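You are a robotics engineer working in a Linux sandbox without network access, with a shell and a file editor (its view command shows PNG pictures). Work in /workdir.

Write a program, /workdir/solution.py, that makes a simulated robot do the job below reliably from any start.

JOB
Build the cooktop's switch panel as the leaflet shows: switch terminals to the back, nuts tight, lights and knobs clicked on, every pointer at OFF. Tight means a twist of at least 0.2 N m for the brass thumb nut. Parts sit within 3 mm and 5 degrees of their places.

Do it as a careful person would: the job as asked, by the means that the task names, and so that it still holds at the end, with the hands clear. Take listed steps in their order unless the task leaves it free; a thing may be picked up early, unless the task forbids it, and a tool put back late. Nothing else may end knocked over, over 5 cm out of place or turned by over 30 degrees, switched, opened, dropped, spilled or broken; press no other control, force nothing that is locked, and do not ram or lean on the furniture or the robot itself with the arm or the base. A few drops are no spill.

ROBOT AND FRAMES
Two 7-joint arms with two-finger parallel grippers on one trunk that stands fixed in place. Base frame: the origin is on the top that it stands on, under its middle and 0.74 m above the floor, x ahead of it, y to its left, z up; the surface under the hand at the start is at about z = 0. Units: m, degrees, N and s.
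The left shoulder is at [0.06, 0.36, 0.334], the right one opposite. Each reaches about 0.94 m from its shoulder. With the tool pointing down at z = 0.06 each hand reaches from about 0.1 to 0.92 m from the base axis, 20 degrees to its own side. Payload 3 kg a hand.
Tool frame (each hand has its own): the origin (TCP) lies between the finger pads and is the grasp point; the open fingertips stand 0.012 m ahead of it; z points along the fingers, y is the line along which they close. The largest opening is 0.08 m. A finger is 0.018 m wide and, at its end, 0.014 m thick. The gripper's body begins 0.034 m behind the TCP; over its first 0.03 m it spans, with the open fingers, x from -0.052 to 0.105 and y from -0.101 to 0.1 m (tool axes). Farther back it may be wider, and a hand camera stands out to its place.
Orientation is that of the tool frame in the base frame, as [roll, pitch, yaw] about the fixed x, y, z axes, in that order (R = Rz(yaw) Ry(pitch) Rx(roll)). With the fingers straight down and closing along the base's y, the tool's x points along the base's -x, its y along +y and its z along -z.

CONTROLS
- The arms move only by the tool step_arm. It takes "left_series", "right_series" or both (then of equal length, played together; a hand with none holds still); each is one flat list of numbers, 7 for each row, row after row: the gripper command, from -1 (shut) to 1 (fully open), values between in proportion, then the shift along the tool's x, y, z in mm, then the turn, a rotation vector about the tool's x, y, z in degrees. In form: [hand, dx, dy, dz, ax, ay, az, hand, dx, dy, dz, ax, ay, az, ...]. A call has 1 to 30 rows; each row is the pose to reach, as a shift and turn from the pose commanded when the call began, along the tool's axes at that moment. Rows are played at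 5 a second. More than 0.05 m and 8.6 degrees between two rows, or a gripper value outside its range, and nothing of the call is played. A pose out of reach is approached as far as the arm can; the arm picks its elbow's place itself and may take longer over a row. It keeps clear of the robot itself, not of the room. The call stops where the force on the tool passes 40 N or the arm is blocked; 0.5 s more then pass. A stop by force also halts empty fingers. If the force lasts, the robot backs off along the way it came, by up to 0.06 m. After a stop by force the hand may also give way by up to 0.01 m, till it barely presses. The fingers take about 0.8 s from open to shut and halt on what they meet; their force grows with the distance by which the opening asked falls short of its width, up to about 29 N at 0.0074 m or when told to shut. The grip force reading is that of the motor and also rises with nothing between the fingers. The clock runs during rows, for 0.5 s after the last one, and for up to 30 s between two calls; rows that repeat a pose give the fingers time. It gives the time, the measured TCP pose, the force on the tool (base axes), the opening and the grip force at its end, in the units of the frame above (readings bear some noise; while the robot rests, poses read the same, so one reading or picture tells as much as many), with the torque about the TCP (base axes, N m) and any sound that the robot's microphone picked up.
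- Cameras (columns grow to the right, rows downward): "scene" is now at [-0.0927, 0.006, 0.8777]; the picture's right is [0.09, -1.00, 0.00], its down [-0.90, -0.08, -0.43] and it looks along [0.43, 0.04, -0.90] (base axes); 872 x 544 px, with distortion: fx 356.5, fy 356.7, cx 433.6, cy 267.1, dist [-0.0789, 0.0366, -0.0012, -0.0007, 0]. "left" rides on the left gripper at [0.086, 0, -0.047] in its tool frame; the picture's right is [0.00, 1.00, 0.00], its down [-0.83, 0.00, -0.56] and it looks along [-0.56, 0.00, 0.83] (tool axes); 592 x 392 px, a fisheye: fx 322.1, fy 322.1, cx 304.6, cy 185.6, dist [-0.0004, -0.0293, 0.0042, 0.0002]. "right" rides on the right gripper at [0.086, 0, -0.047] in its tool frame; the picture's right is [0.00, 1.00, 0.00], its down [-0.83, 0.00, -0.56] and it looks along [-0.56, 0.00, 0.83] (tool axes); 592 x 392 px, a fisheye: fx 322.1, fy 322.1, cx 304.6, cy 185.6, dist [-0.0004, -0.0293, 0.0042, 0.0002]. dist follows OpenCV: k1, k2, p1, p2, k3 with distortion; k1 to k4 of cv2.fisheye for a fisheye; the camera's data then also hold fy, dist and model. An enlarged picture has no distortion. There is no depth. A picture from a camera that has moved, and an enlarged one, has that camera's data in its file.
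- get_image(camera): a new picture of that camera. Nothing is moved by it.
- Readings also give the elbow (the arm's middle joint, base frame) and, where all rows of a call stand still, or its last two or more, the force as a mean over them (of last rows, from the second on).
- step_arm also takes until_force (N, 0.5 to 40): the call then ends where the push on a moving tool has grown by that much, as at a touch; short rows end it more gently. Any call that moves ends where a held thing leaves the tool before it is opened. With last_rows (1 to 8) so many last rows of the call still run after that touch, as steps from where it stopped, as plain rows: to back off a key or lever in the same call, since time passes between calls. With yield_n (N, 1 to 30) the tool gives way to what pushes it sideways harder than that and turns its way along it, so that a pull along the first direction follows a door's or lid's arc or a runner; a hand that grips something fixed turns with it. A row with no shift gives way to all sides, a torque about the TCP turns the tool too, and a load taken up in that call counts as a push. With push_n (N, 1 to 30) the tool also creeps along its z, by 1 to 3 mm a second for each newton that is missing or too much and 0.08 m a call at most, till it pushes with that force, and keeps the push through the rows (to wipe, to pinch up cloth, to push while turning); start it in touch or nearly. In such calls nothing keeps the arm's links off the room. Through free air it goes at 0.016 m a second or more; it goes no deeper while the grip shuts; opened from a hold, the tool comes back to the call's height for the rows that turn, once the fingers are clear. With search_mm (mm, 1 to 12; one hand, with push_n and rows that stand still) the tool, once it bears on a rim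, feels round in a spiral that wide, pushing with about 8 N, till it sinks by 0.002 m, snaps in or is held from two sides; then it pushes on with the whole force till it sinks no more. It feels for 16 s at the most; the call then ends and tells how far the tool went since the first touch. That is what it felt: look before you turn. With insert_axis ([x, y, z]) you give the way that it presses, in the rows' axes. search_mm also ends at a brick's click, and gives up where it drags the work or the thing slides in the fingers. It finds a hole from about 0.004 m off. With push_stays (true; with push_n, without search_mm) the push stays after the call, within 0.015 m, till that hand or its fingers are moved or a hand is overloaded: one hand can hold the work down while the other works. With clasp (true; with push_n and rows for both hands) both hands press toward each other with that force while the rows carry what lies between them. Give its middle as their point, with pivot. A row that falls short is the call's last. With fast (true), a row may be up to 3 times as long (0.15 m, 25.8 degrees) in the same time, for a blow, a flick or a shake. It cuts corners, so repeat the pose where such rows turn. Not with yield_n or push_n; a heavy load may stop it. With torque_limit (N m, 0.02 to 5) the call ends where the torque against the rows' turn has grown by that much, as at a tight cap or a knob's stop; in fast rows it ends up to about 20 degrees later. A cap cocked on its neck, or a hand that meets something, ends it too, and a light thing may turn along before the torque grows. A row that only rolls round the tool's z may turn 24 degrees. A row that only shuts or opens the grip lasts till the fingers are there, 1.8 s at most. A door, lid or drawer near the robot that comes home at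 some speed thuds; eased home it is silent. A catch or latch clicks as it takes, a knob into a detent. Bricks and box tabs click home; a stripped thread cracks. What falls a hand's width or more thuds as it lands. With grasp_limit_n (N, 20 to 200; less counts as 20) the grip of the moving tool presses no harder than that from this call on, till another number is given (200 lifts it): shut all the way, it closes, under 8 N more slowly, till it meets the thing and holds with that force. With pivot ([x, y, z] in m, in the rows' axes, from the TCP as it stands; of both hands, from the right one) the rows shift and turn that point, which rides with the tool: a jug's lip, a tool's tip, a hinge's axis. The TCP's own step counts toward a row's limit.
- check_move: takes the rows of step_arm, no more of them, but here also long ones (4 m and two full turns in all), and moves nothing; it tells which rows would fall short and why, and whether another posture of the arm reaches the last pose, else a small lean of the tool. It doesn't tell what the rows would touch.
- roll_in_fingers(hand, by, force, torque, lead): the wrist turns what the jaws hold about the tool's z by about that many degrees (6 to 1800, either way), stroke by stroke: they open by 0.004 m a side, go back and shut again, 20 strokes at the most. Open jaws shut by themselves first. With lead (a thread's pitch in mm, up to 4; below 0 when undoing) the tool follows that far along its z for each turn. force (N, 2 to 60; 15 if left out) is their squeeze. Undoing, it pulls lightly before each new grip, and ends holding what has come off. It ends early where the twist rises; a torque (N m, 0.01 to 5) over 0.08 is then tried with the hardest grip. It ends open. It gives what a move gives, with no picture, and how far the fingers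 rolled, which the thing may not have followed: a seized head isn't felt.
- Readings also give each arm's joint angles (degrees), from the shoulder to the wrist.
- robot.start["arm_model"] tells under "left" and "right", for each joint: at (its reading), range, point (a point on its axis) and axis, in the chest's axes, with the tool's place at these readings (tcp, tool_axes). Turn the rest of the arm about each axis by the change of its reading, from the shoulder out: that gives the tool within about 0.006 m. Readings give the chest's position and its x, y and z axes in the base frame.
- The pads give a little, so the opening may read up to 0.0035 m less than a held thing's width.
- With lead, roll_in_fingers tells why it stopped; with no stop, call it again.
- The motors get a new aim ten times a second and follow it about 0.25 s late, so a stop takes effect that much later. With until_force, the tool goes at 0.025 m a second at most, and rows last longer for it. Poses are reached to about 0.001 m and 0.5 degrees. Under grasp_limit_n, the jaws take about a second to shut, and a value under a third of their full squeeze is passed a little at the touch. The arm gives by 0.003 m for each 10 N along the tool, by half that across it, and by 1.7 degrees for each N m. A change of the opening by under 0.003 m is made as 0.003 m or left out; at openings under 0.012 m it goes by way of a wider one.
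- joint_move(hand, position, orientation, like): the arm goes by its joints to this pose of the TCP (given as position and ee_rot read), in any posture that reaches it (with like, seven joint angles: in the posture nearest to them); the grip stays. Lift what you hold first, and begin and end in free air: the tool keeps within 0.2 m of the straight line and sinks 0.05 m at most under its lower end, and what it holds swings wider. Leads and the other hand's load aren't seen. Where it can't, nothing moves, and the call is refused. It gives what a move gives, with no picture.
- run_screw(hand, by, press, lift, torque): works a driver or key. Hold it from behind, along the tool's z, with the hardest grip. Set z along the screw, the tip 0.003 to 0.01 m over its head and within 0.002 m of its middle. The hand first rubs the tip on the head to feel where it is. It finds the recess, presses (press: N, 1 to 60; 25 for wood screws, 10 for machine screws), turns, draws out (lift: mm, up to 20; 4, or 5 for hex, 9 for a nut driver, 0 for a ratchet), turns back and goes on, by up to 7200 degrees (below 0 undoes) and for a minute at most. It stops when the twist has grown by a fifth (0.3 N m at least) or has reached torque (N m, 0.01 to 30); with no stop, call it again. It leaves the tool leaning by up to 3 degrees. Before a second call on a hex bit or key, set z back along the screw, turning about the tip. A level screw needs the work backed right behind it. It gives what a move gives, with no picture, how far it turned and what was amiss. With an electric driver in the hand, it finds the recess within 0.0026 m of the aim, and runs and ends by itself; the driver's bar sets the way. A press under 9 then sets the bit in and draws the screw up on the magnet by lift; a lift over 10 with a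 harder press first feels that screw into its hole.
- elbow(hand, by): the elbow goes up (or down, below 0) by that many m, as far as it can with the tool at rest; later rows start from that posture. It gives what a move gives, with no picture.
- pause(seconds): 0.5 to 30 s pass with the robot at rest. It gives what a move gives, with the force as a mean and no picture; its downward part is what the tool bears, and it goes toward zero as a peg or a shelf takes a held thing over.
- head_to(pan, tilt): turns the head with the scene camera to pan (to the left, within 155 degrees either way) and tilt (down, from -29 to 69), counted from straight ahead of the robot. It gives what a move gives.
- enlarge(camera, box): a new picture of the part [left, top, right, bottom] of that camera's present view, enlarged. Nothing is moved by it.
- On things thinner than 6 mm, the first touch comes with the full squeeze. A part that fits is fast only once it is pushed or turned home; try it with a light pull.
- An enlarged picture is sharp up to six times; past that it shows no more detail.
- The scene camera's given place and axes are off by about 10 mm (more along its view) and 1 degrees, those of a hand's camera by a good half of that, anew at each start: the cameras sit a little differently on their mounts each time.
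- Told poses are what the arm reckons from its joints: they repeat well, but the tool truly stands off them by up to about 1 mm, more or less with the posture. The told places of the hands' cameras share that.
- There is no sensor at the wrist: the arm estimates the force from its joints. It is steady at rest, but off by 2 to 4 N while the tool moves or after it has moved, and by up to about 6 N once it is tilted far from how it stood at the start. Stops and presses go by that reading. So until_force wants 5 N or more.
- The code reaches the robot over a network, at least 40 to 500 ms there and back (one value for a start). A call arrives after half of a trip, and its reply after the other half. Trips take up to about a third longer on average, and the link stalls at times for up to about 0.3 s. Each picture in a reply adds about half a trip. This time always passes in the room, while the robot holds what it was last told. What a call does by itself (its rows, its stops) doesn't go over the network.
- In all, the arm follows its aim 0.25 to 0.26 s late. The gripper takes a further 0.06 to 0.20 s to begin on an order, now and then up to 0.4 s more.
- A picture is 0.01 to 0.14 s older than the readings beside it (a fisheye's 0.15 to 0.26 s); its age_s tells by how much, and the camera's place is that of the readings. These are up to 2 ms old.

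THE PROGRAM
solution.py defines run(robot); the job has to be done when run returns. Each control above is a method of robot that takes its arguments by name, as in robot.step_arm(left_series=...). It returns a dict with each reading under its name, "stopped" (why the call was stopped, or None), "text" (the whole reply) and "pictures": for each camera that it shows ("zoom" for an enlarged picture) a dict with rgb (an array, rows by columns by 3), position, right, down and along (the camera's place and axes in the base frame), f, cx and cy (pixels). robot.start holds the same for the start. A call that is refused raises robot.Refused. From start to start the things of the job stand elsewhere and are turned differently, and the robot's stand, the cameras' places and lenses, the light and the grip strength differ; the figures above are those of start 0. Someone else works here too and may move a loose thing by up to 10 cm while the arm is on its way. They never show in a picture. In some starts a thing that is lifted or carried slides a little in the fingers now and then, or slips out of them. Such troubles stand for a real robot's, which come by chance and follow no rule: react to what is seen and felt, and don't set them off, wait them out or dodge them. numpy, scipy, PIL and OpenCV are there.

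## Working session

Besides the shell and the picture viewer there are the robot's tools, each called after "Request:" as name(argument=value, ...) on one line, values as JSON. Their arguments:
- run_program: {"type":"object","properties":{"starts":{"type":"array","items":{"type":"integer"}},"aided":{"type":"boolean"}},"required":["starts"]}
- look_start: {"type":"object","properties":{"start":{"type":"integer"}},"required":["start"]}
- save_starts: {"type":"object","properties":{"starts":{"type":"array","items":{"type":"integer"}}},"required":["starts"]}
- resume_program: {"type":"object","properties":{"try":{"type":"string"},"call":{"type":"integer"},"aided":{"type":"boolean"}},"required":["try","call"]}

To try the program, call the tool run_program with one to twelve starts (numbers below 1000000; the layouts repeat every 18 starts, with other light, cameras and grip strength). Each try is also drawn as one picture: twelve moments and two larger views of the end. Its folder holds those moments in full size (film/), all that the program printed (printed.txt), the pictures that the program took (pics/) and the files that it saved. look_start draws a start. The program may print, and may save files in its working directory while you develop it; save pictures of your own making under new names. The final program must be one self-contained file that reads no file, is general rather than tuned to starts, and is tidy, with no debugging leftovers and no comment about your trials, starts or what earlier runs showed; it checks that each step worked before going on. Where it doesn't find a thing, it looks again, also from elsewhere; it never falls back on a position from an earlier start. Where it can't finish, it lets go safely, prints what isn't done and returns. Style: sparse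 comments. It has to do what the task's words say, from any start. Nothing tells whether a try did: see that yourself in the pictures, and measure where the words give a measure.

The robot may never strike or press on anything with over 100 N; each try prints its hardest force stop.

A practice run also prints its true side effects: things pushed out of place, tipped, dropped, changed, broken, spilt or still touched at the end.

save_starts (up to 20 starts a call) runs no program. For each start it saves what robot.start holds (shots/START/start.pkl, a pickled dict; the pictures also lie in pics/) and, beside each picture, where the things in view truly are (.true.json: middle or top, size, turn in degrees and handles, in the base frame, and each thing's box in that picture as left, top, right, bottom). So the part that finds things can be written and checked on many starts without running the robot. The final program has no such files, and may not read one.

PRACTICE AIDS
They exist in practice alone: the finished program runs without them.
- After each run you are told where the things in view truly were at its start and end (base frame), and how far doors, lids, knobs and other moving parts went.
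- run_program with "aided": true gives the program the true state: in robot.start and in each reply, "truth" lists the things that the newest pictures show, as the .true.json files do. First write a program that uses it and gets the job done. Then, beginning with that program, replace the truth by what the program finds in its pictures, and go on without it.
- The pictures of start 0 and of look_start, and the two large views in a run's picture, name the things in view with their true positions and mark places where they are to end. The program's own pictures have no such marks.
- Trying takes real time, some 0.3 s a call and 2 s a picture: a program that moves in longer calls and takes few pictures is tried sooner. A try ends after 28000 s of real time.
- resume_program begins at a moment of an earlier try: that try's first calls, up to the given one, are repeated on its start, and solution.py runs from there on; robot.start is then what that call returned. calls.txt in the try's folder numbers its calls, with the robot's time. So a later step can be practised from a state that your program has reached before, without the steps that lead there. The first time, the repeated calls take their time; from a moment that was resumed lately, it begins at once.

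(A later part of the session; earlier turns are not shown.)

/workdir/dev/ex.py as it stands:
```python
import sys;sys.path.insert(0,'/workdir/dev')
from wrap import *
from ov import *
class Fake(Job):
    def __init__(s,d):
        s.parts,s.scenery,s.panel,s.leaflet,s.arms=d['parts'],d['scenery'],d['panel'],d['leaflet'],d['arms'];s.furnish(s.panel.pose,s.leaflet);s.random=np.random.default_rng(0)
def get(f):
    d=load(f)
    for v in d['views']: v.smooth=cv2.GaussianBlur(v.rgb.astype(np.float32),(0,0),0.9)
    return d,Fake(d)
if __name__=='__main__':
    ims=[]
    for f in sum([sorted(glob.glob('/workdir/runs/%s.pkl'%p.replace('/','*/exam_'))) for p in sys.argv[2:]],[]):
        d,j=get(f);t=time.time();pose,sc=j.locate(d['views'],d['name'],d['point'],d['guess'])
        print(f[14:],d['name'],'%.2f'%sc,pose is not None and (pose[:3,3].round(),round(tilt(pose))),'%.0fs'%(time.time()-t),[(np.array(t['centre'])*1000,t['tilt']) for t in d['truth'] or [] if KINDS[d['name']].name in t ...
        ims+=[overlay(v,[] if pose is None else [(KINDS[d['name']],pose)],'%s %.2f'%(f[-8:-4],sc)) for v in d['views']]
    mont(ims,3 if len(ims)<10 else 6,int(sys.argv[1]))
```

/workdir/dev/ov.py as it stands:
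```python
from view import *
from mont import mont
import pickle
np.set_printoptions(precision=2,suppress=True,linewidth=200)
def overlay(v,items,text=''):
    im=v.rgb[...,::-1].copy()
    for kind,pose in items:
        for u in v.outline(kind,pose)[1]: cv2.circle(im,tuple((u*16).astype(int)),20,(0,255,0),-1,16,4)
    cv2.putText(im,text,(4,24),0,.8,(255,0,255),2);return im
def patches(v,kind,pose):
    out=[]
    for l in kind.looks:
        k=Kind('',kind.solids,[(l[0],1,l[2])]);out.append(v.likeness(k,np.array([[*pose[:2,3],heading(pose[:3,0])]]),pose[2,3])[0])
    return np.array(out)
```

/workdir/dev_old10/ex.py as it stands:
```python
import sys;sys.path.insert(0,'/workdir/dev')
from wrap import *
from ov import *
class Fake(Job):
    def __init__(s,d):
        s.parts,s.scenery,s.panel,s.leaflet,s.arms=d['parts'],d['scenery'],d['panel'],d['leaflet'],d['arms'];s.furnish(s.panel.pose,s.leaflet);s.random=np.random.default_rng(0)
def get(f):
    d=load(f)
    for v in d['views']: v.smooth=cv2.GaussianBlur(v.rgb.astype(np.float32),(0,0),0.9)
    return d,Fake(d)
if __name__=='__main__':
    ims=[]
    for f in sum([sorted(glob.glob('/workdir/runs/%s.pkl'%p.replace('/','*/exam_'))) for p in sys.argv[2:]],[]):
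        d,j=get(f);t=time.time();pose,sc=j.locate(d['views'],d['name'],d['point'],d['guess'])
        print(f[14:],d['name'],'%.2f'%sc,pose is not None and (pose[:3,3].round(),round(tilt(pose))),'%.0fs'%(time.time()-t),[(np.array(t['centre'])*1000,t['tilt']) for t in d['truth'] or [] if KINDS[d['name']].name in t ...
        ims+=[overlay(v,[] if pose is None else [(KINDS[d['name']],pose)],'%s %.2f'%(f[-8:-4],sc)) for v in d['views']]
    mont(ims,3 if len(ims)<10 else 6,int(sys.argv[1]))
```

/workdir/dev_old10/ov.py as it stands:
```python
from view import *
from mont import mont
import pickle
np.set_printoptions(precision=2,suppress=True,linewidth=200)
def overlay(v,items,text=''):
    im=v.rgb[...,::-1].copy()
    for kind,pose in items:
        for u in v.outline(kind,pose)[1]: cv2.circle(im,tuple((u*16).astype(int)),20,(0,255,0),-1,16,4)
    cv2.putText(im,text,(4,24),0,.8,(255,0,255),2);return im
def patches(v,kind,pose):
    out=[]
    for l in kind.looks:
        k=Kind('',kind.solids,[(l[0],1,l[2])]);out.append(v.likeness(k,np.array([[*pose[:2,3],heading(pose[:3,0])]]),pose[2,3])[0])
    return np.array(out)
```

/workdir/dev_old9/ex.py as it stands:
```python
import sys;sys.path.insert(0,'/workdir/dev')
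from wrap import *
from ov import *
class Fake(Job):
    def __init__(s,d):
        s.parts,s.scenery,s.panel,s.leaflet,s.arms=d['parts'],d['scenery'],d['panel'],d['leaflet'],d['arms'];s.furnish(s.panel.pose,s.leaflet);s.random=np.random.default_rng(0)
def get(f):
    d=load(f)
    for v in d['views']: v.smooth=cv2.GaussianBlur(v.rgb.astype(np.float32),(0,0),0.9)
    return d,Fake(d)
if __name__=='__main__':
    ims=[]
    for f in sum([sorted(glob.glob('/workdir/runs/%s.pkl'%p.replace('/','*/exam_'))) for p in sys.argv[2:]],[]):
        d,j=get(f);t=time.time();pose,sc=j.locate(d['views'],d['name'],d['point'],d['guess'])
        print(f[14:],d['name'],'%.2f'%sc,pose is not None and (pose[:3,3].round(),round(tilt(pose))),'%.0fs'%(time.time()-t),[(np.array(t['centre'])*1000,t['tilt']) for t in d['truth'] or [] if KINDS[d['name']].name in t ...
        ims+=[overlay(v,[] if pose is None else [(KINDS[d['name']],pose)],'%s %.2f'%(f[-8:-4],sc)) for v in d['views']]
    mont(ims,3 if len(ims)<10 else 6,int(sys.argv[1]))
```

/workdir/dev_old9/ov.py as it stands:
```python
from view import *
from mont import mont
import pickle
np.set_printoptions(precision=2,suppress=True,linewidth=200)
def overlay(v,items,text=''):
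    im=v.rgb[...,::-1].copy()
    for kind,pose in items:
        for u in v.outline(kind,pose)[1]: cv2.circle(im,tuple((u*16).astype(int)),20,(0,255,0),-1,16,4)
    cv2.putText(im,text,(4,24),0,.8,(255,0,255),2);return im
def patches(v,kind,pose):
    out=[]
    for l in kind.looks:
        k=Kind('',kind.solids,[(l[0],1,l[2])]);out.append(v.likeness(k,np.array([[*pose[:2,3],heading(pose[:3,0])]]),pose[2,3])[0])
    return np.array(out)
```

Request:
run_program(starts=[44,46,29,30,33,34,35], aided=true)

```text
start 44: the program ran to its end; ended at 1660 s after 823 calls; force stops 1, the hardest at 48 N; side effects: none; picture: runs/057_start44/film.png
truly, at the start (base frame, m): brown burner switch middle [0.169, -0.105, 0.026], turned -104.0 degrees; white burner switch middle [0.25, 0.005, 0.026], turned 178.0 degrees; brown burner switch middle [0.381, 0.023, 0.026], turned -82.0 degrees; white burner switch middle [0.253, 0.101, 0.026], turned -88.0 degrees; dial plate middle [0.443, -0.272, 0.018], turned -98.0 degrees; dial ring middle [0.178, -0.319, 0.005], turned -111.0 degrees; dial ring middle [0.479, -0.557, 0.005], turned -49.0 degrees; dial ring middle [0.125, -0.492, 0.005], turned 46.0 degrees; dial ring middle [0.146, -0.68, 0.005], turned 92.0 degrees; brass thumb nut middle [0.272, -0.69, 0.008], turned -109.0 degrees; brass thumb nut middle [0.456, -0.739, 0.008], turned -107.0 degrees; red pilot light middle [0.529, 0.092, 0.006], turned -22.0 degrees; orange pilot light middle [0.507, -0.022, 0.007], turned 9.0 degrees; burner knob middle [0.409, -0.525, 0.012], turned -58.0 degrees; burner knob middle [0.565, -0.503, 0.012], turned -122.0 degrees; burner knob middle [0.659, -0.494, 0.012], turned 71.0 degrees
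truly, at the end (base frame, m): brown burner switch middle [0.307, -0.298, 0.041], turned -90.0 degrees; white burner switch middle [0.308, -0.364, 0.041], turned -90.0 degrees; brown burner switch middle [0.308, -0.165, 0.041], turned -90.0 degrees; white burner switch middle [0.308, -0.232, 0.041], turned -90.0 degrees; dial plate middle [0.304, -0.265, 0.043], turned -90.0 degrees; dial ring middle [0.304, -0.166, 0.049], turned 173.0 degrees; dial ring middle [0.303, -0.232, 0.049], turned -17.0 degrees; dial ring middle [0.303, -0.364, 0.049], turned -44.0 degrees; dial ring middle [0.303, -0.299, 0.049], turned 153.0 degrees; brass thumb nut middle [0.303, -0.417, 0.052], turned 115.0 degrees; brass thumb nut middle [0.303, -0.113, 0.052], turned 39.0 degrees; red pilot light middle [0.321, -0.199, 0.043], turned 9.0 degrees; orange pilot light middle [0.321, -0.331, 0.043], turned 9.0 degrees; burner knob middle [0.303, -0.232, 0.066], turned -90.0 degrees; burner knob middle [0.303, -0.298, 0.066], turned -90.0 degrees; burner knob middle [0.303, -0.364, 0.066], turned -90.0 degrees
Trying again: the orange light lies otherwise than thought.
done at 1659.8 []

start 46: the program ran to its end; ended at 1615 s after 803 calls; force stops 0; side effects: none; picture: runs/057_start46/film.png
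truly, at the start (base frame, m): brown burner switch middle [0.252, -0.124, 0.026], turned -79.0 degrees; white burner switch middle [0.199, -0.014, 0.026], turned -153.0 degrees; brown burner switch middle [0.34, -0.092, 0.026], turned -125.0 degrees; white burner switch middle [0.359, 0.015, 0.026], turned -70.0 degrees; dial plate middle [0.41, -0.349, 0.018], turned -88.0 degrees; dial ring middle [0.051, -0.517, 0.005], turned 17.0 degrees; dial ring middle [0.304, -0.676, 0.005], turned 94.0 degrees; dial ring middle [0.396, -0.574, 0.005], turned 66.0 degrees; dial ring middle [0.155, -0.85, 0.005], turned 82.0 degrees; brass thumb nut middle [0.132, -0.746, 0.008], turned 26.0 degrees; brass thumb nut middle [0.242, -0.751, 0.008], turned 62.0 degrees; red pilot light middle [0.417, -0.124, 0.007], turned -74.0 degrees; orange pilot light middle [0.541, -0.317, 0.006], turned 15.0 degrees; burner knob middle [0.472, -0.617, 0.012], turned -57.0 degrees; burner knob middle [0.336, -0.775, 0.012], turned 175.0 degrees; burner knob middle [0.483, -0.541, 0.012], turned -92.0 degrees
truly, at the end (base frame, m): brown burner switch middle [0.307, -0.398, 0.041], turned -90.0 degrees; white burner switch middle [0.308, -0.464, 0.041], turned -90.0 degrees; brown burner switch middle [0.308, -0.266, 0.041], turned -90.0 degrees; white burner switch middle [0.307, -0.332, 0.041], turned -90.0 degrees; dial plate middle [0.303, -0.366, 0.043], turned -90.0 degrees; dial ring middle [0.304, -0.464, 0.049], turned 16.0 degrees; dial ring middle [0.303, -0.398, 0.049], turned 4.0 degrees; dial ring middle [0.304, -0.266, 0.049], turned 5.0 degrees; dial ring middle [0.303, -0.332, 0.049], turned 52.0 degrees; brass thumb nut middle [0.303, -0.517, 0.052], turned -115.0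 degrees; brass thumb nut middle [0.303, -0.213, 0.052], turned 75.0 degrees; red pilot light middle [0.321, -0.3, 0.043], turned 25.0 degrees; orange pilot light middle [0.32, -0.432, 0.043], turned -55.0 degrees; burner knob middle [0.303, -0.332, 0.066], turned -90.0 degrees; burner knob middle [0.304, -0.464, 0.066], turned -90.0 degrees; burner knob middle [0.304, -0.266, 0.066], turned -90.0 degrees
Trying again: the white switch lies otherwise than thought.
Trying again: the red light lies otherwise than thought.
Trying again: the orange light lies otherwise than thought.
done at 1615.0 []

start 29: the program ran to its end; ended at 1420 s after 613 calls; force stops 0; side effects: none; picture: runs/057_start29/film.png
truly, at the start (base frame, m): brown burner switch middle [0.138, -0.142, 0.026], turned 84.0 degrees; white burner switch middle [0.299, -0.011, 0.026], turned -104.0 degrees; brown burner switch middle [0.312, -0.098, 0.026], turned -69.0 degrees; white burner switch middle [0.382, -0.014, 0.026], turned -86.0 degrees; dial plate middle [0.423, -0.369, 0.018], turned -96.0 degrees; dial ring middle [0.519, -0.549, 0.005], turned -105.0 degrees; dial ring middle [0.205, -0.721, 0.005], turned 80.0 degrees; dial ring middle [0.537, -0.742, 0.005], turned 96.0 degrees; dial ring middle [0.268, -0.8, 0.005], turned 111.0 degrees; brass thumb nut middle [0.331, -0.809, 0.008], turned 150.0 degrees; red pilot light middle [0.508, -0.163, 0.007], turned -67.0 degrees; orange pilot light middle [0.515, -0.333, 0.007], turned -7.0 degrees; burner knob middle [0.34, -0.635, 0.012], turned -143.0 degrees; burner knob middle [0.428, -0.729, 0.012], turned -113.0 degrees; burner knob middle [0.419, -0.614, 0.012], turned -165.0 degrees; burner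 knob middle [0.489, -0.657, 0.012], turned -36.0 degrees
truly, at the end (base frame, m): brown burner switch middle [0.308, -0.398, 0.041], turned -89.0 degrees; white burner switch middle [0.308, -0.464, 0.041], turned -90.0 degrees; brown burner switch middle [0.308, -0.266, 0.041], turned -90.0 degrees; white burner switch middle [0.307, -0.332, 0.041], turned -90.0 degrees; dial plate middle [0.303, -0.364, 0.043], turned -90.0 degrees; dial ring middle [0.519, -0.549, 0.005], turned -105.0 degrees; dial ring middle [0.205, -0.721, 0.005], turned 80.0 degrees; dial ring middle [0.537, -0.742, 0.005], turned 96.0 degrees; dial ring middle [0.268, -0.8, 0.005], turned 111.0 degrees; brass thumb nut middle [0.092, -0.725, 0.008], turned 173.0 degrees; brass thumb nut middle [0.104, -0.826, 0.008], turned 55.0 degrees; red pilot light middle [0.508, -0.163, 0.007], turned -67.0 degrees; orange pilot light middle [0.515, -0.333, 0.007], turned -7.0 degrees; burner knob middle [0.34, -0.635, 0.012], turned -143.0 degrees; burner knob middle [0.428, -0.729, 0.012], turned -113.0 degrees; burner knob middle [0.419, -0.614, 0.012], turned -165.0 degrees
Trying again: the brown switch is not where it was.
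Trying again: the nut is not where it was.
Trying again: a part slipped out of the fingers.
Trying again: a part slipped out of the fingers.
Trying again: a part slipped out of the fingers.
FAILED 5 LookupError('the nut at +152 mm could not be fitted')
done at 1419.6 []

start 30: the program ran to its end; ended at 1246 s after 696 calls; force stops 0; side effects: none; picture: runs/057_start30/film.png
truly, at the start (base frame, m): brown burner switch middle [0.187, 0.278, 0.026], turned -103.0 degrees; white burner switch middle [0.303, 0.364, 0.026], turned -72.0 degrees; brown burner switch middle [0.388, 0.321, 0.026], turned -86.0 degrees; white burner switch middle [0.309, 0.433, 0.026], turned -103.0 degrees; dial plate middle [0.423, 0.035, 0.018], turned -90.0 degrees; dial ring middle [0.236, -0.326, 0.005], turned 49.0 degrees; dial ring middle [0.553, -0.331, 0.005], turned -111.0 degrees; dial ring middle [0.117, -0.057, 0.005], turned -133.0 degrees; dial ring middle [0.199, -0.233, 0.005], turned 171.0 degrees; brass thumb nut middle [0.304, -0.355, 0.008], turned 109.0 degrees; brass thumb nut middle [0.371, -0.438, 0.008], turned 92.0 degrees; red pilot light middle [0.497, 0.204, 0.007], turned -31.0 degrees; orange pilot light middle [0.514, 0.103, 0.007], turned -122.0 degrees; burner knob middle [0.436, -0.198, 0.012], turned -5.0 degrees; burner knob middle [0.404, -0.284, 0.012], turned -103.0 degrees; burner knob middle [0.532, -0.07, 0.012], turned 67.0 degrees
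truly, at the end (base frame, m): brown burner switch middle [0.308, 0.002, 0.041], turned -90.0 degrees; white burner switch middle [0.307, -0.064, 0.041], turned -90.0 degrees; brown burner switch middle [0.308, 0.134, 0.041], turned -90.0 degrees; white burner switch middle [0.308, 0.068, 0.041], turned -90.0 degrees; dial plate middle [0.303, 0.034, 0.043], turned -90.0 degrees; dial ring middle [0.304, 0.068, 0.049], turned 77.0 degrees; dial ring middle [0.303, 0.002, 0.049], turned -20.0 degrees; dial ring middle [0.303, -0.064, 0.049], turned 32.0 degrees; dial ring middle [0.304, 0.134, 0.049], turned 138.0 degrees; brass thumb nut middle [0.303, -0.117, 0.052], turned 149.0 degrees; brass thumb nut middle [0.303, 0.187, 0.052], turned -124.0 degrees; red pilot light middle [0.32, 0.1, 0.043], turned 65.0 degrees; orange pilot light middle [0.32, -0.032, 0.043], turned -46.0 degrees; burner knob middle [0.303, 0.134, 0.066], turned -90.0 degrees; burner knob middle [0.303, 0.068, 0.066], turned -90.0 degrees; burner knob middle [0.303, 0.002, 0.066], turned -90.0 degrees
Trying again: the red light lies otherwise than thought.
done at 1246.2 []

start 33: the program ran to its end; ended at 1408 s after 810 calls; force stops 1, the hardest at 40 N; side effects: none; picture: runs/057_start33/film.png
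truly, at the start (base frame, m): brown burner switch middle [0.136, -0.187, 0.026], turned -120.0 degrees; white burner switch middle [0.114, -0.061, 0.026], turned 103.0 degrees; brown burner switch middle [0.253, -0.206, 0.026], turned -125.0 degrees; white burner switch middle [0.359, -0.14, 0.026], turned 93.0 degrees; dial plate middle [0.436, -0.427, 0.018], turned -84.0 degrees; dial ring middle [0.516, -0.683, 0.005], turned -63.0 degrees; dial ring middle [0.084, -0.753, 0.005], turned 88.0 degrees; dial ring middle [0.098, -0.663, 0.005], turned -138.0 degrees; dial ring middle [0.08, -0.545, 0.005], turned 179.0 degrees; brass thumb nut middle [0.409, -0.809, 0.008], turned -98.0 degrees; brass thumb nut middle [0.295, -0.855, 0.008], turned -127.0 degrees; red pilot light middle [0.437, -0.126, 0.007], turned 1.0 degrees; orange pilot light middle [0.516, -0.214, 0.007], turned -174.0 degrees; burner knob middle [0.424, -0.678, 0.012], turned 110.0 degrees; burner knob middle [0.376, -0.863, 0.012], turned 161.0 degrees; burner knob middle [0.529, -0.615, 0.012], turned 83.0 degrees
truly, at the end (base frame, m): brown burner switch middle [0.308, -0.498, 0.041], turned -90.0 degrees; white burner switch middle [0.308, -0.563, 0.041], turned -90.0 degrees; brown burner switch middle [0.307, -0.366, 0.041], turned -90.0 degrees; white burner switch middle [0.307, -0.431, 0.041], turned -90.0 degrees; dial plate middle [0.303, -0.464, 0.043], turned -90.0 degrees; dial ring middle [0.303, -0.366, 0.049], turned 28.0 degrees; dial ring middle [0.302, -0.431, 0.049], turned -122.0 degrees; dial ring middle [0.303, -0.497, 0.049], turned 102.0 degrees; dial ring middle [0.303, -0.564, 0.049], turned -151.0 degrees; brass thumb nut middle [0.303, -0.313, 0.052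], turned -167.0 degrees; brass thumb nut middle [0.303, -0.617, 0.052], turned -146.0 degrees; red pilot light middle [0.32, -0.398, 0.043], turned -45.0 degrees; orange pilot light middle [0.32, -0.53, 0.043], turned -50.0 degrees; burner knob middle [0.303, -0.431, 0.066], turned -90.0 degrees; burner knob middle [0.303, -0.563, 0.066], turned -90.0 degrees; burner knob middle [0.303, -0.366, 0.066], turned -89.0 degrees
Trying again: the white switch is not where it was.
Trying again: the fingers did not get hold of the red light.
Trying again: the red light is not where it was.
Trying again: the orange light lies otherwise than thought.
done at 1408.1 []

start 34: the program ran to its end; ended at 722 s after 371 calls; force stops 3, the hardest at 51 N; side effects: none; picture: runs/057_start34/film.png
truly, at the start (base frame, m): brown burner switch middle [0.225, 0.268, 0.026], turned 24.0 degrees; white burner switch middle [0.262, 0.367, 0.026], turned 30.0 degrees; brown burner switch middle [0.363, 0.289, 0.026], turned -81.0 degrees; white burner switch middle [0.389, 0.401, 0.026], turned -68.0 degrees; dial plate middle [0.421, 0.023, 0.018], turned -91.0 degrees; dial ring middle [0.156, 0.045, 0.005], turned 20.0 degrees; dial ring middle [0.11, -0.027, 0.005], turned 41.0 degrees; dial ring middle [0.377, -0.486, 0.005], turned 103.0 degrees; dial ring middle [0.302, -0.271, 0.005], turned -40.0 degrees; brass thumb nut middle [0.249, -0.466, 0.008], turned -70.0 degrees; brass thumb nut middle [0.316, -0.363, 0.008], turned -150.0 degrees; red pilot light middle [0.467, 0.31, 0.018], turned 95.0 degrees; orange pilot light middle [0.524, 0.177, 0.007], turned -154.0 degrees; burner knob middle [0.502, -0.102, 0.012], turned -52.0 degrees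; burner knob middle [0.402, -0.218, 0.012], turned -132.0 degrees; burner knob middle [0.471, -0.211, 0.012], turned 47.0 degrees
truly, at the end (base frame, m): brown burner switch middle [0.307, 0.003, 0.041], turned -90.0 degrees; white burner switch middle [0.307, -0.064, 0.041], turned -89.0 degrees; brown burner switch middle [0.307, 0.134, 0.041], turned -89.0 degrees; white burner switch middle [0.308, 0.068, 0.041], turned -90.0 degrees; dial plate middle [0.302, 0.035, 0.043], turned -90.0 degrees; dial ring middle [0.156, 0.045, 0.005], turned 20.0 degrees; dial ring middle [0.11, -0.027, 0.005], turned 41.0 degrees; dial ring middle [0.377, -0.486, 0.005], turned 103.0 degrees; dial ring middle [0.302, -0.271, 0.005], turned -40.0 degrees; brass thumb nut middle [0.249, -0.466, 0.008], turned -70.0 degrees; brass thumb nut middle [0.303, 0.187, 0.056], turned -90.0 degrees; red pilot light middle [0.467, 0.31, 0.018], turned 95.0 degrees; orange pilot light middle [0.524, 0.177, 0.007], turned -154.0 degrees; burner knob middle [0.502, -0.102, 0.012], turned -52.0 degrees; burner knob middle [0.402, -0.218, 0.012], turned -132.0 degrees; burner knob middle [0.471, -0.211, 0.012], turned 47.0 degrees
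Trying again: the fingers did not get round the nut at +152 mm.
Trying again: the fingers did not get round the nut at +152 mm.
Trying again: the fingers did not get round the nut at +152 mm.
Trying again: the fingers did not get round the nut at +152 mm.
Trying again: the nut at +152 mm does not sit right.
Trying again: the right arm was stopped on its way.
Trying again: the nut slipped out of the fingers.
Trying again: a part slipped out of the fingers.
Trying again: a part slipped out of the fingers.
Trying again: a part slipped out of the fingers.
Trying again: a part slipped out of the fingers.
Trying again: a part slipped out of the fingers.
Trying again: the right arm was stopped on its way.
FAILED 5 LookupError('too many troubles')
done at 722.3 []

start 35: the program ran to its end; ended at 1492 s after 791 calls; force stops 1, the hardest at 51 N; side effects: none; picture: runs/057_start35/film.png
truly, at the start (base frame, m): brown burner switch middle [0.185, 0.236, 0.026], turned -176.0 degrees; white burner switch middle [0.309, 0.435, 0.026], turned -92.0 degrees; brown burner switch middle [0.272, 0.36, 0.026], turned -97.0 degrees; white burner switch middle [0.387, 0.451, 0.026], turned -10.0 degrees; dial plate middle [0.412, 0.069, 0.018], turned -92.0 degrees; dial ring middle [0.468, -0.366, 0.005], turned -171.0 degrees; dial ring middle [0.352, -0.171, 0.005], turned 166.0 degrees; dial ring middle [0.127, 0.002, 0.005], turned -139.0 degrees; dial ring middle [0.201, -0.024, 0.005], turned 100.0 degrees; brass thumb nut middle [0.179, -0.191, 0.008], turned 122.0 degrees; brass thumb nut middle [0.304, -0.291, 0.008], turned 57.0 degrees; red pilot light middle [0.37, 0.363, 0.007], turned -167.0 degrees; orange pilot light middle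 [0.422, 0.298, 0.007], turned 12.0 degrees; burner knob middle [0.438, -0.16, 0.012], turned -70.0 degrees; burner knob middle [0.386, -0.264, 0.012], turned 56.0 degrees; burner knob middle [0.51, -0.121, 0.012], turned 124.0 degrees
truly, at the end (base frame, m): brown burner switch middle [0.308, 0.184, 0.041], turned -90.0 degrees; white burner switch middle [0.307, -0.014, 0.041], turned -90.0 degrees; brown burner switch middle [0.308, 0.052, 0.041], turned -90.0 degrees; white burner switch middle [0.308, 0.119, 0.041], turned -90.0 degrees; dial plate middle [0.303, 0.085, 0.043], turned -90.0 degrees; dial ring middle [0.303, 0.184, 0.049], turned -51.0 degrees; dial ring middle [0.303, 0.118, 0.049], turned -135.0 degrees; dial ring middle [0.303, -0.014, 0.049], turned -48.0 degrees; dial ring middle [0.303, 0.052, 0.049], turned 70.0 degrees; brass thumb nut middle [0.303, -0.067, 0.052], turned 130.0 degrees; brass thumb nut middle [0.303, 0.237, 0.052], turned -103.0 degrees; red pilot light middle [0.32, 0.151, 0.043], turned -61.0 degrees; orange pilot light middle [0.32, 0.019, 0.043], turned -33.0 degrees; burner knob middle [0.304, 0.119, 0.066], turned -90.0 degrees; burner knob middle [0.303, -0.014, 0.066], turned -90.0 degrees; burner knob middle [0.304, 0.184, 0.066], turned -90.0 degrees
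Trying again: the fingers did not get hold of the red light.
Trying again: the red light is not where it was.
Trying again: the orange light lies otherwise than thought.
Trying again: the white switch is not where it was.
Trying again: the red light lies otherwise than thought.
Trying again: the ring is not where it was.
Trying again: the ring is not where it was.
Trying again: the ring is not where it was.
done at 1491.8 []
```

```bash
cd /workdir; sed -n '/CHECKPOINT 5/,$p' runs/057_start29/log.txt | grep "##\|DROP" | grep -v "NOTE$\|CHECKPOINT" | sed -E 's/  */ /g; s/\[ /[/g; s/array//g; s/## //' | cut -c1-170 | head -70
```

```text
[188 312s] PICK nut right [330.54 -808.2 ] cost 13 
[193 319s] RECOVER the nut is not where it was
[193 319s] SEARCH nut [330.54 -808.2 0. ]
[200 333s] LOCATE nut [331. -808. 3.] 3 0.77 (([332., -809., -0.]), 'tilt 1') 19s []
[200 333s] PICK nut stray right [331.67 -808.58] cost 11 ('staging', ([104.38, -825.65]), 'tilt 0')
[208 365s] LINE [[332, -809, 44], [311, -863, 44], [249, -873, 44], [189, -868, 44], [132, -840, 44], [104, -826, 47]]
[213 376s] SEARCH nut [104.38 -825.65 0.02]
[221 390s] LOCATE nut [104. -826. 3.] 3 0.68 (([104., -826., -0.]), 'tilt 1') 20s []
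[221 390s] PICK nut stray right [103.82 -826.05] cost 13 ('staging', ([104.38, -825.65]), 'tilt 0')
[229 423s] LINE [[104, -826, 46], [104, -826, 46], [104, -826, 46], [104, -826, 47], [105, -825, 47]]
[234 433s] SEARCH nut [104.38 -825.65 0. ]
[242 448s] LOCATE nut [104. -826. 3.] 3 0.68 (([104., -826., -0.]), 'tilt 0') 18s []
[242 448s] PICK nut stray right [104.27 -825.56] cost 12 ('staging', ([104.38, -825.65]), 'tilt 0')
[250 481s] LINE [[104, -826, 47], [104, -826, 47], [104, -826, 47]]
[255 488s] SEARCH nut [104.38 -825.65 0. ]
[263 500s] LOCATE nut [104. -826. 3.] 3 0.69 (([104., -826., -1.]), 'tilt 0') 18s []
[263 500s] PICK nut stray right [104.42 -826.3 ] cost 12 ('staging', ([104.38, -825.65]), 'tilt 0')
[271 534s] LINE [[104, -826, 47], [104, -826, 47], [104, -826, 47], [104, -825, 47], [104, -825, 47]]
[276 542s] SEARCH nut [104.38 -825.65 0. ]
[284 555s] LOCATE nut [104. -826. 3.] 3 0.69 (([104., -825., -0.]), 'tilt 0') 18s []
[284 555s] PICK nut stray right [103.78 -825.36] cost 12 ('staging', ([104.38, -825.65]), 'tilt 0')
[292 588s] LINE [[104, -825, 47], [104, -826, 47], [104, -826, 47]]
[297 595s] SEARCH nut [104.38 -825.65 0. ]
[305 608s] LOCATE nut [104. -826. 3.] 3 0.68 (([104., -826., -0.]), 'tilt 1') 18s []
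[305 608s] PICK nut stray right [104.13 -825.6 ] cost 13 ('staging', ([104.38, -825.65]), 'tilt 0')
[313 641s] LINE [[104, -826, 47], [104, -826, 47], [104, -826, 47], [104, -826, 47], [104, -826, 47]]
[318 651s] SEARCH nut [104.38 -825.65 0. ]
[326 664s] LOCATE nut [104. -826. 3.] 3 0.69 (([105., -826., -0.]), 'tilt 0') 17s []
[326 664s] PICK nut stray right [104.61 -825.95] cost 12 ('staging', ([104.38, -825.65]), 'tilt 0')
[334 697s] LINE [[105, -826, 47], [105, -826, 47], [104, -826, 47], [104, -826, 48], [104, -826, 48]]
[339 706s] SEARCH nut [104.38 -825.65 0. ]
[347 719s] LOCATE nut [104. -826. 3.] 3 0.68 (([104., -825., -0.]), 'tilt 0') 18s []
[347 719s] PICK nut stray right [104.41 -824.88] cost 12 ('staging', ([104.38, -825.65]), 'tilt 0')
[355 753s] LINE [[104, -825, 47], [104, -825, 47], [104, -825, 47], [104, -826, 47], [104, -826, 47]]
[360 761s] SEARCH nut [104.38 -825.65 0. ]
[368 774s] LOCATE nut [104. -826. 3.] 3 0.68 (([105., -826., 0.]), 'tilt 0') 19s []
[368 774s] PICK nut stray right [104.84 -825.98] cost 12 ('staging', ([104.38, -825.65]), 'tilt 0')
[376 809s] LINE [[105, -826, 47], [105, -826, 47], [105, -826, 47], [105, -826, 47], [105, -826, 47], [105, -826, 47]]
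[381 820s] SEARCH nut [104.38 -825.65 0. ]
[389 832s] LOCATE nut [104. -826. 3.] 3 0.68 (([104., -826., -0.]), 'tilt 0') 18s []
[389 832s] PICK nut stray right [104.14 -825.73] cost 12 ('staging', ([104.38, -825.65]), 'tilt 0')
[397 866s] LINE [[104, -826, 47], [104, -826, 47], [104, -826, 47], [104, -826, 47]]
[402 874s] SEARCH nut [104.38 -825.65 0. ]
[410 889s] LOCATE nut [104. -826. 3.] 3 0.69 (([104., -826., 0.]), 'tilt 1') 19s []
[410 889s] PICK nut stray right [104.23 -826.19] cost 13 ('staging', ([104.38, -825.65]), 'tilt 0')
[418 923s] LINE [[104, -826, 47], [104, -826, 47], [104, -826, 47], [104, -826, 48], [104, -826, 48], [104, -826, 48]]
[423 933s] SEARCH nut [104.38 -825.65 0. ]
[431 947s] LOCATE nut [104. -826. 3.] 3 0.69 (([104., -826., -0.]), 'tilt 1') 20s []
[431 947s] PICK nut stray right [104.17 -825.77] cost 13 ('staging', ([104.38, -825.65]), 'tilt 0')
[439 980s] LINE [[104, -826, 47], [104, -826, 47], [105, -826, 47], [105, -826, 48]]
[440 980s] DROP a part slipped out of the fingers None None [([199. , 876.5, 517.6]), ([104.3, -826.2, 33.9])]
[440 980s] RECOVER a part slipped out of the fingers
[442 984s] SEARCH nut [104.38 -825.79 16.39]
[450 997s] LOCATE nut [104. -826. 10.] 3 0.68 (([105., -824., -0.]), 'tilt 1') 18s []
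[450 997s] PICK nut stray right [105.31 -824.42] cost 10 ('staging', ([104.38, -825.65]), 'tilt 0')
[458 1027s] LINE [[105, -824, 46], [105, -825, 47], [104, -826, 47], [104, -826, 47]]
[463 1034s] SEARCH nut [104.38 -825.65 0.02]
[471 1048s] LOCATE nut [104. -826. 3.] 3 0.68 (([104., -826., -0.]), 'tilt 0') 18s []
[471 1048s] PICK nut stray right [104.35 -825.67] cost 12 ('staging', ([104.38, -825.65]), 'tilt 0')
[479 1081s] LINE [[104, -826, 47], [104, -826, 47], [104, -826, 47], [104, -825, 47], [104, -825, 47], [104, -825, 47]]
[480 1081s] DROP a part slipped out of the fingers None None [([199.1, 876.4, 517.9]), ([104.5, -825.3, 46.6])]
[480 1081s] RECOVER a part slipped out of the fingers
[482 1084s] SEARCH nut [104.75 -825.48 29.5 ]
[490 1097s] LOCATE nut [105. -826. 15.] 3 0.72 (([105., -826., -0.]), 'tilt 0') 20s []
[490 1097s] PICK nut stray right [105.37 -825.98] cost 9 ('staging', ([104.38, -825.65]), 'tilt 0')
[498 1128s] LINE [[105, -826, 47], [105, -826, 47], [105, -826, 47], [104, -826, 47], [104, -826, 47]]
[503 1135s] SEARCH nut [104.38 -825.65 0. ]
[511 1149s] LOCATE nut [104. -826. 3.] 3 0.69 (([104., -825., -0.]), 'tilt 0') 18s []
[511 1149s] PICK nut stray right [104.04 -825.49] cost 12 ('staging', ([104.38, -825.65]), 'tilt 0')
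[519 1181s] LINE [[104, -825, 47], [104, -825, 47], [104, -825, 47], [105, -825, 47]]
```

```bash
cd /workdir; sed -n '/CHECKPOINT 5/,$p' runs/057_start34/log.txt | grep -v "enlarge\|CHECKPOINT" | sed -E 's/  */ /g; s/\[ /[/g; s/array//g; s/## //' | cut -c1-190 | head -90
```

```text
[169 273s] PICK nut right [314.75 -360.52] cost 68 
[170 279s] joint_move r [570.8 -251.8 206.3] gap 80.0 F [0.3 0.9 -0.4] Tz 0.23 J[42. 5. -36. 138. -113. 7. 22.]
[171 280s] joint_move r [313.8 -360.4 103.1] gap 80.0 F [0.2 0. 0.1] Tz 0.03 J[56. 13. -65. 154. -148. -24. 51.]
[173 280s] NOTE | nut [316. -362. 0.] 0 sc0.85 true-est [0.1 -0.5 0.5] yaw -60.0 | ring [301. -272. 0.] 0 sc0.72 | knob [379. -300. 0.] -169 sc0.42 
[175 282s] step_arm r [314.3 -360.3 102.9] gap 40.9 F [0.3 0. 0. ] Tz 0.04 
[176 284s] step_arm r [315.5 -362.9 45.3] gap 40.9 F [0.8 -0.8 -1.2] Tz -0.07 
[177 285s] step_arm r {'until_force': 10} [315.6 -362.5 15.2] gap 40.9 F [-0.1 0.6 -2.1] Tz 0.1 
[178 286s] step_arm r [315.5 -362.5 15.3] gap 24.6 F [-0.2 0.7 -1.9] Tz 0.11 
[179 286s] GRASPED nut 0.92 [-3.5 1.2 1.5 -0.9] true-est [-0.5 -0.5 0.5] yaw -60.0
[180 288s] step_arm r [315.8 -362.2 27.2] gap 24.6 F [1.2 -0.6 -2.3] Tz 0.0 
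[181 288s] check_move right hand would fall short: row 6, 7, 8, 9, 10, 11, 12, 13, 14, 15, 16, 17, 18, 19, 20, 21, 22, 23, 24, 25 (row 6: joint 5, 6 at its end (1 is at the shoulder); short 
[182 288s] check_move right hand would fall short: row 6, 7, 8, 9, 10, 11, 12, 13, 14, 15, 16, 17, 18, 19, 20, 21, 22, 23, 24, 25 (row 6: joint 5, 6 at its end (1 is at the shoulder); short 
[183 288s] check_move right hand would fall short: row 8, 9, 10, 11, 12, 13, 14, 15, 16, 17, 18, 19, 20, 21, 22, 23 (row 8: joint 6, 7 at its end (1 is at the shoulder); short by 0.006 m and
[184 288s] check_move right hand would fall short: row 14, 15, 16, 17, 18, 19, 20, 21, 22, 23, 24, 25, 26 (row 14: joint 5, 6 at its end (1 is at the shoulder); short by 0.021 m and 9.0 degr
[184 288s] LINE None
[185 291s] step_arm r [315.4 -362.9 103.1] gap 24.6 F [0.8 -0.2 -2.4] Tz -0.01 
[186 294s] joint_move r [562.6 -146.7 236.5] gap 24.6 F [-1.5 1.7 -0.6] Tz 0.08 J[60. 8. -48. 133. -106. -7. 60.]
[186 294s] REFUSED joint_move was refused: it found no way there; nothing moved [301.39 188.08 109.3 ] [65. 27. 2. 117. -1. 36. 96.] [([198.7, 876.2, 518.3]), ([562.6, -146.7, 236.5])]
[186 294s] REFUSED joint_move was refused: it found no way there; nothing moved [532.69 55.63 207.58] [63. 17. -23. 125. -54. 15. 78.] [([198.7, 876.2, 518.3]), ([562.6, -146.7, 236.5])]
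[187 296s] joint_move r [570.5 -37.4 235.3] gap 24.6 F [0. 0.5 -0.8] Tz 0.22 J[60. 12. -34. 129. -80. 4. 70.]
[188 297s] joint_move r [532.6 55.8 207.4] gap 24.6 F [-1.1 0.8 0.4] Tz 0.18 J[63. 17. -23. 125. -53. 15. 78.]
[189 300s] joint_move r [302.1 188.1 109.7] gap 24.6 F [1.7 0.1 -1. ] Tz 0.09 J[65. 27. 1. 117. -1. 36. 96.]
[191 300s] LOAD nut 0.91 [0.4 -0.1 0.3 -0. ] 0.89 [0.5 -0.1 0.2 -0. ] 0.92 [0.4 -0.1 0.3 -0.2] true-est [-0.2 -0.1 0.1] yaw -59.6
[192 302s] step_arm r [301.4 187.8 77.3] gap 24.6 F [0.4 -0.6 -0.2] Tz 0.08 
[193 304s] step_arm r {'until_force': 6} [301.9 189. 70.7] gap 24.6 F [0.8 0.1 -0.9] Tz 0.13 stopped in row 6 (right hand): TOUCH 
[194 310s] step_arm r {'push_n': 8, 'search_mm': 4, 'insert_axis': [0.0034906514152237317, -0.0017453177327606494, 0.9999923845803572]} [303.6 187. 66.1] gap 24.6 F [0.1 0.8 -1. ] Tz 0.09 st
[194 310s] TEXT ["right joints allow a turn about the tool's z of: [50.0, -340.0]", 'the right tool went since the first touch: [0.0018, -0.0016, -0.0046]', 'stopped in row 3 (right hand): i
[195 312s] step_arm r [303.5 186.9 66. ] gap 33.6 F [-0.2 0.6 -1.7] Tz 0.1 
[196 313s] step_arm r [301.2 188.1 108.8] gap 33.6 F [0.6 0.8 -1.2] Tz -0.1 
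[197 317s] joint_move r [302. 188.1 106.6] gap 33.6 F [0.7 -1.1 -1.1] Tz 0.16 J[62. 28. 4. 117. -4. 36. -22.]
[199 318s] step_arm r [301.8 188.1 106.6] gap 33.6 F [0.7 -0.9 -1.1] Tz 0.16 
[200 320s] step_arm r [300.9 188.3 66. ] gap 33.6 F [2. 0.4 -0.2] Tz 0.2 
[201 321s] step_arm r [303.2 188. 66.1] gap 24.6 F [5.5 1. -0.4] Tz 0.04 
[202 324s] step_arm r {'torque_limit': 0.8} [304.2 186.6 65.7] gap 24.6 F [5.2 -1.5 -2. ] Tz 0.11 
[203 326s] step_arm r [304.3 186.6 65.7] gap 34.5 F [0.7 1.6 -2.1] Tz 0.09 
[204 330s] step_arm r [298.8 189.5 66.3] gap 34.8 F [0.9 0.5 -1.8] Tz 0.1 
[204 330s] RECOVER the fingers did not get round the nut at +152 mm
[205 331s] step_arm r [298.7 189.7 106.5] gap 34.5 F [0.2 -1.2 -1.2] Tz -0.18 
[206 333s] joint_move r [301.3 188.4 106.3] gap 34.5 F [-0.9 -0.1 -1.3] Tz 0.06 J[46. 30. 21. 116. -17. 37. -43.]
[208 335s] step_arm r [301.7 188.2 65.6] gap 34.5 F [-0.7 1. -2.2] Tz 0.07 
[209 336s] step_arm r [302.2 188.8 66.8] gap 24.6 F [1.4 2.8 -1.2] Tz 0.1 
[210 340s] step_arm r {'torque_limit': 0.8} [305.1 187.2 66.6] gap 24.6 F [7.4 -2.2 0.9] Tz 0.05 
[211 341s] step_arm r [305.2 187.1 66.5] gap 34.5 F [-0.2 -1. -1. ] Tz 0.02 
[212 345s] step_arm r [297.4 189.6 65.3] gap 34.5 F [-0.6 -0.2 -2.4] Tz 0.12 
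[212 345s] RECOVER the fingers did not get round the nut at +152 mm
[213 346s] step_arm r [298.2 188.9 105.8] gap 34.5 F [1.3 -0.6 -1.8] Tz -0.07 
[214 349s] joint_move r [311.4 280.3 300.3] gap 34.5 F [-1.5 -0.1 -0.6] Tz 0.14 J[57. 18. 12. 105. 4. 40. -61.]
[215 351s] joint_move r [301.6 187.9 106.3] gap 34.5 F [-0.7 -0.1 -1.2] Tz 0.14 J[80. 28. -14. 117. 11. 36. -92.]
[217 353s] step_arm r [301.6 188.3 65.9] gap 34.5 F [-0.2 0.4 -0.3] Tz 0.01 
[218 354s] step_arm r [301.3 188.2 65.7] gap 24.4 F [-0.4 0.4 0. ] Tz 0.05 
[219 358s] step_arm r {'torque_limit': 0.8} [305.3 188.3 65. ] gap 24.4 F [10.2 4.8 -0.5] Tz 0.14 
[220 360s] step_arm r [305.3 188.3 64.9] gap 35.4 F [0.1 0.4 -0.3] Tz 0.18 
[221 363s] step_arm r [297.4 188.6 65.7] gap 35.4 F [0.4 1.1 -1.7] Tz -0.03 
[221 363s] RECOVER the fingers did not get round the nut at +152 mm
[222 365s] step_arm r [296.8 187.4 105.9] gap 35.4 F [0.8 -0.7 -1.2] Tz 0.04 
[223 368s] joint_move r [437.2 155. 229.2] gap 35.4 F [0.3 0.4 -1.6] Tz 0.07 J[22. 22. 36. 111. -32. 46. -93.]
[224 370s] joint_move r [302.4 188.2 107.5] gap 35.4 F [0.6 -1.1 -1.9] Tz 0.1 J[29. 35. 38. 115. -33. 41. -93.]
[226 372s] step_arm r [301.7 188.2 65.7] gap 35.4 F [0.6 -0.7 -0.5] Tz 0.05 
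[227 374s] step_arm r [301.7 187.3 65.5] gap 24.4 F [0.2 -3.9 -0.2] Tz 0.08 
[228 377s] step_arm r {'torque_limit': 0.8} [304.4 188.7 65.2] gap 24.4 F [7.6 1.1 -0.2] Tz 0.04 
[229 378s] step_arm r [304.4 188.7 65.2] gap 35.4 F [0.3 -1. 0. ] Tz 0.07 
[230 382s] step_arm r [298.6 187.4 64.7] gap 35.4 F [0.7 0. -1.7] Tz -0.01 
[231 384s] step_arm r [298.6 187. 64.6] gap 24.4 F [0.3 -2.2 -1.6] Tz 0.09 
[232 387s] step_arm r {'torque_limit': 0.8} [305. 190. 64.5] gap 24.1 F [15.7 12.3 -1.3] Tz 0.19 
[233 388s] step_arm r [305. 190. 64.5] gap 35.1 F [0.4 1. -0.5] Tz 0.14 
[234 392s] step_arm r [295. 185.3 64.2] gap 35.1 F [0.6 1. -1.1] Tz 0.14 
[234 392s] RECOVER the fingers did not get round the nut at +152 mm
[235 394s] step_arm r [295. 185.5 106.8] gap 35.1 F [0.2 0.2 -1.1] Tz 0.09 
[236 395s] step_arm r [295. 185.6 106.7] gap 80.0 F [0.3 0.3 -1. ] Tz 0.1 
[237 395s] SEATED nut 0.49 [-2.83 -0.75 0. 0. 0. 0. ] true-est [1.6 -1.1 3.8] yaw 7.4
[238 399s] joint_move r [275. 173.1 194.6] gap 80.0 F [-0.6 0.5 -0.9] Tz 0.04 J[62. 12. 7. 128. -17. 32. 53.]
[240 402s] joint_move r [301.8 157.3 193.7] gap 80.0 F [-1.7 0.4 0. ] Tz 0.19 J[57. 11. 8. 130. 8. 28. -32.]
[242 406s] joint_move r [327.4 202.9 194.3] gap 80.0 F [1.1 -0.6 -1.2] Tz -0.07 J[60. 27. 3. 100. 6. 63. -150.]
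[243 406s] LOCATE nut [301. 188. 52.] 3 0.89 (([303., 187., 49.]), 'tilt 1') 6s []
[243 406s] RECOVER the nut at +152 mm does not sit right
[243 406s] PICK nut stray right [302.78 187.32] cost 22 ('staging', ([182.11, 121.8 ]), 'tilt 0')
[244 424s] joint_move r [303. 187.2 104.4] gap 80.0 F [0.4 0. -1.7] Tz 0.15 J[96. 33. -31. 115. 26. 41. -81.]
[246 426s] step_arm r [303. 187.3 104.4] gap 40.9 F [0.4 0.1 -1.8] Tz 0.15 
[247 426s] step_arm r [303.1 187.5 94.2] gap 40.9 F [0.5 -0.4 -0.7] Tz 0.19 
[248 428s] step_arm r {'until_force': 10} [303. 188. 64.3] gap 40.9 F [0.2 -1.9 0.4] Tz 0.11 
[249 429s] step_arm r [302.9 187.9 64.5] gap 24.6 F [-0.2 -2.3 0.6] Tz 0.14 
[250 430s] step_arm r [303.1 187.6 65.9] gap 24.6 F [5.7 8.7 -24.8] Tz 0.12 
[251 430s] LINE [[303, 188, 84], [270, 176, 78], [237, 164, 63], [208, 145, 32], [182, 122, 46], [182, 122, 46]]
[252 432s] step_arm r [303.8 186.5 73.2] gap 23.8 F [-0.3 -0.5 -1.4] Tz -0.08 stopped in row 2 (right hand): the force on the tool passed its limit at 51 N (the readings are from after the 
[252 432s] RECOVER the right arm was stopped on its way
[253 432s] DROP a part slipped out of the fingers None None [([198.4, 876.2, 518.2]), ([303.7, 186.1, 108.9])]
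[253 432s] RECOVER the nut slipped out of the fingers
[254 434s] step_arm r [303.9 186.2 109.1] gap 33.9 F [-0.4 -0.5 -2.4] Tz -0.03 
[254 434s] SEARCH nut [303.78 185.62 93.39]
[255 435s] pause {'seconds': 0.5}
```

```bash
cd /workdir; grep -h "## CAL" runs/057_start*/log.txt | sed -E 's/  */ /g' | cut -c1-150; grep -n "^19[0-3] \|^22[01] " runs/057_start29/calls.txt; ls runs/057_start29/pics | sed -n '1,3p'; ls runs/057_start29/pics | wc -l; python dev/ex.py 450 057_start29/0200 057_start29/0221
```

```text
[34 48s] ## CAL right [ 5.24 -0.94 1.34 0.32 0.11 0.24] [ 302.95 -364.16 0. 0. 0. 0.18]
[54 83s] ## CAL left [-4.03 0.05 9.56 0.25 -0.06 0.02] [ 303.76 -365.75 0. 0. 0. 0.03]
[29 32s] ## CAL right [ -1.35 0.44 -11.85 -0.04 -0.22 -0.29] [303.18 35.19 0. 0. 0. -0.04]
[50 68s] ## CAL left [-6.65 -0.98 7.96 -0.58 -0.12 -0.22] [303.06 34.27 0. 0. 0. -0.02]
[34 53s] ## CAL right [ -1.26 0.22 -15.91 0.1 -0.29 0.18] [ 302.21 -463.91 0. 0. 0. 0.22]
[122 266s] ## CAL left [-2.33 2.58 -2.21 -0.52 0.09 0.72] [ 303.47 -464.43 0. 0. 0. -0.01]
[29 30s] ## CAL right [-3.04 0.05 2.78 -0.3 0.57 -0.21] [302.98 36.06 0. 0. 0. 0.58]
[50 65s] ## CAL left [ 0.58 -2.92 -9.51 -0.73 -0.19 0.31] [303.12 34.56 0. 0. 0. 0.01]
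[30 36s] ## CAL right [ 0. -4.57 -8.78 -0.42 0.27 -0.32] [302.74 84.9 0. 0. 0. -0.11]
[51 71s] ## CAL left [-3.27 -1.25 -1.23 0.12 -0.07 -0.1 ] [303.3 85.43 0. 0. 0. 0.02]
[31 50s] ## CAL left [ 4.53 -1.12 -2.41 -0.27 0.22 0.44] [ 303.36 -265.08 0. 0. 0. -0.15]
[53 97s] ## CAL right [-0.89 -5.77 -5.59 0.05 0.07 -0.29] [ 302.88 -264.29 0. 0. 0. -0.13]
[34 58s] ## CAL right [-3.58 -3.9 -6.66 -0.27 -0.04 0.11] [ 303.1 -365.16 0. 0. 0. 0.04]
[60 112s] ## CAL left [ 2.78 -0.31 -1.55 0.41 0.28 0.11] [ 302.32 -365.54 0. 0. 0. -0.01]
190:190 316.4 s joint_move
191:191 319.0 s joint_move
192:192 319.0 s check_move
193:193 319.1 s enlarge
220:220 389.6 s joint_move
221:221 389.7 s enlarge
000_left.json
000_left.png
000_right.json
226
057_start29/exam_0200.pkl nut 0.76 (array([ 332., -809.,   -0.]), 0) 22s [(array([ 331., -809.,    8.]), 0)]
057_start29/exam_0221.pkl nut 0.67 (array([ 104., -826.,   -0.]), 1) 23s [(array([  92., -725.,    8.]), 0), (array([ 104., -826.,    8.]), 0)]
```

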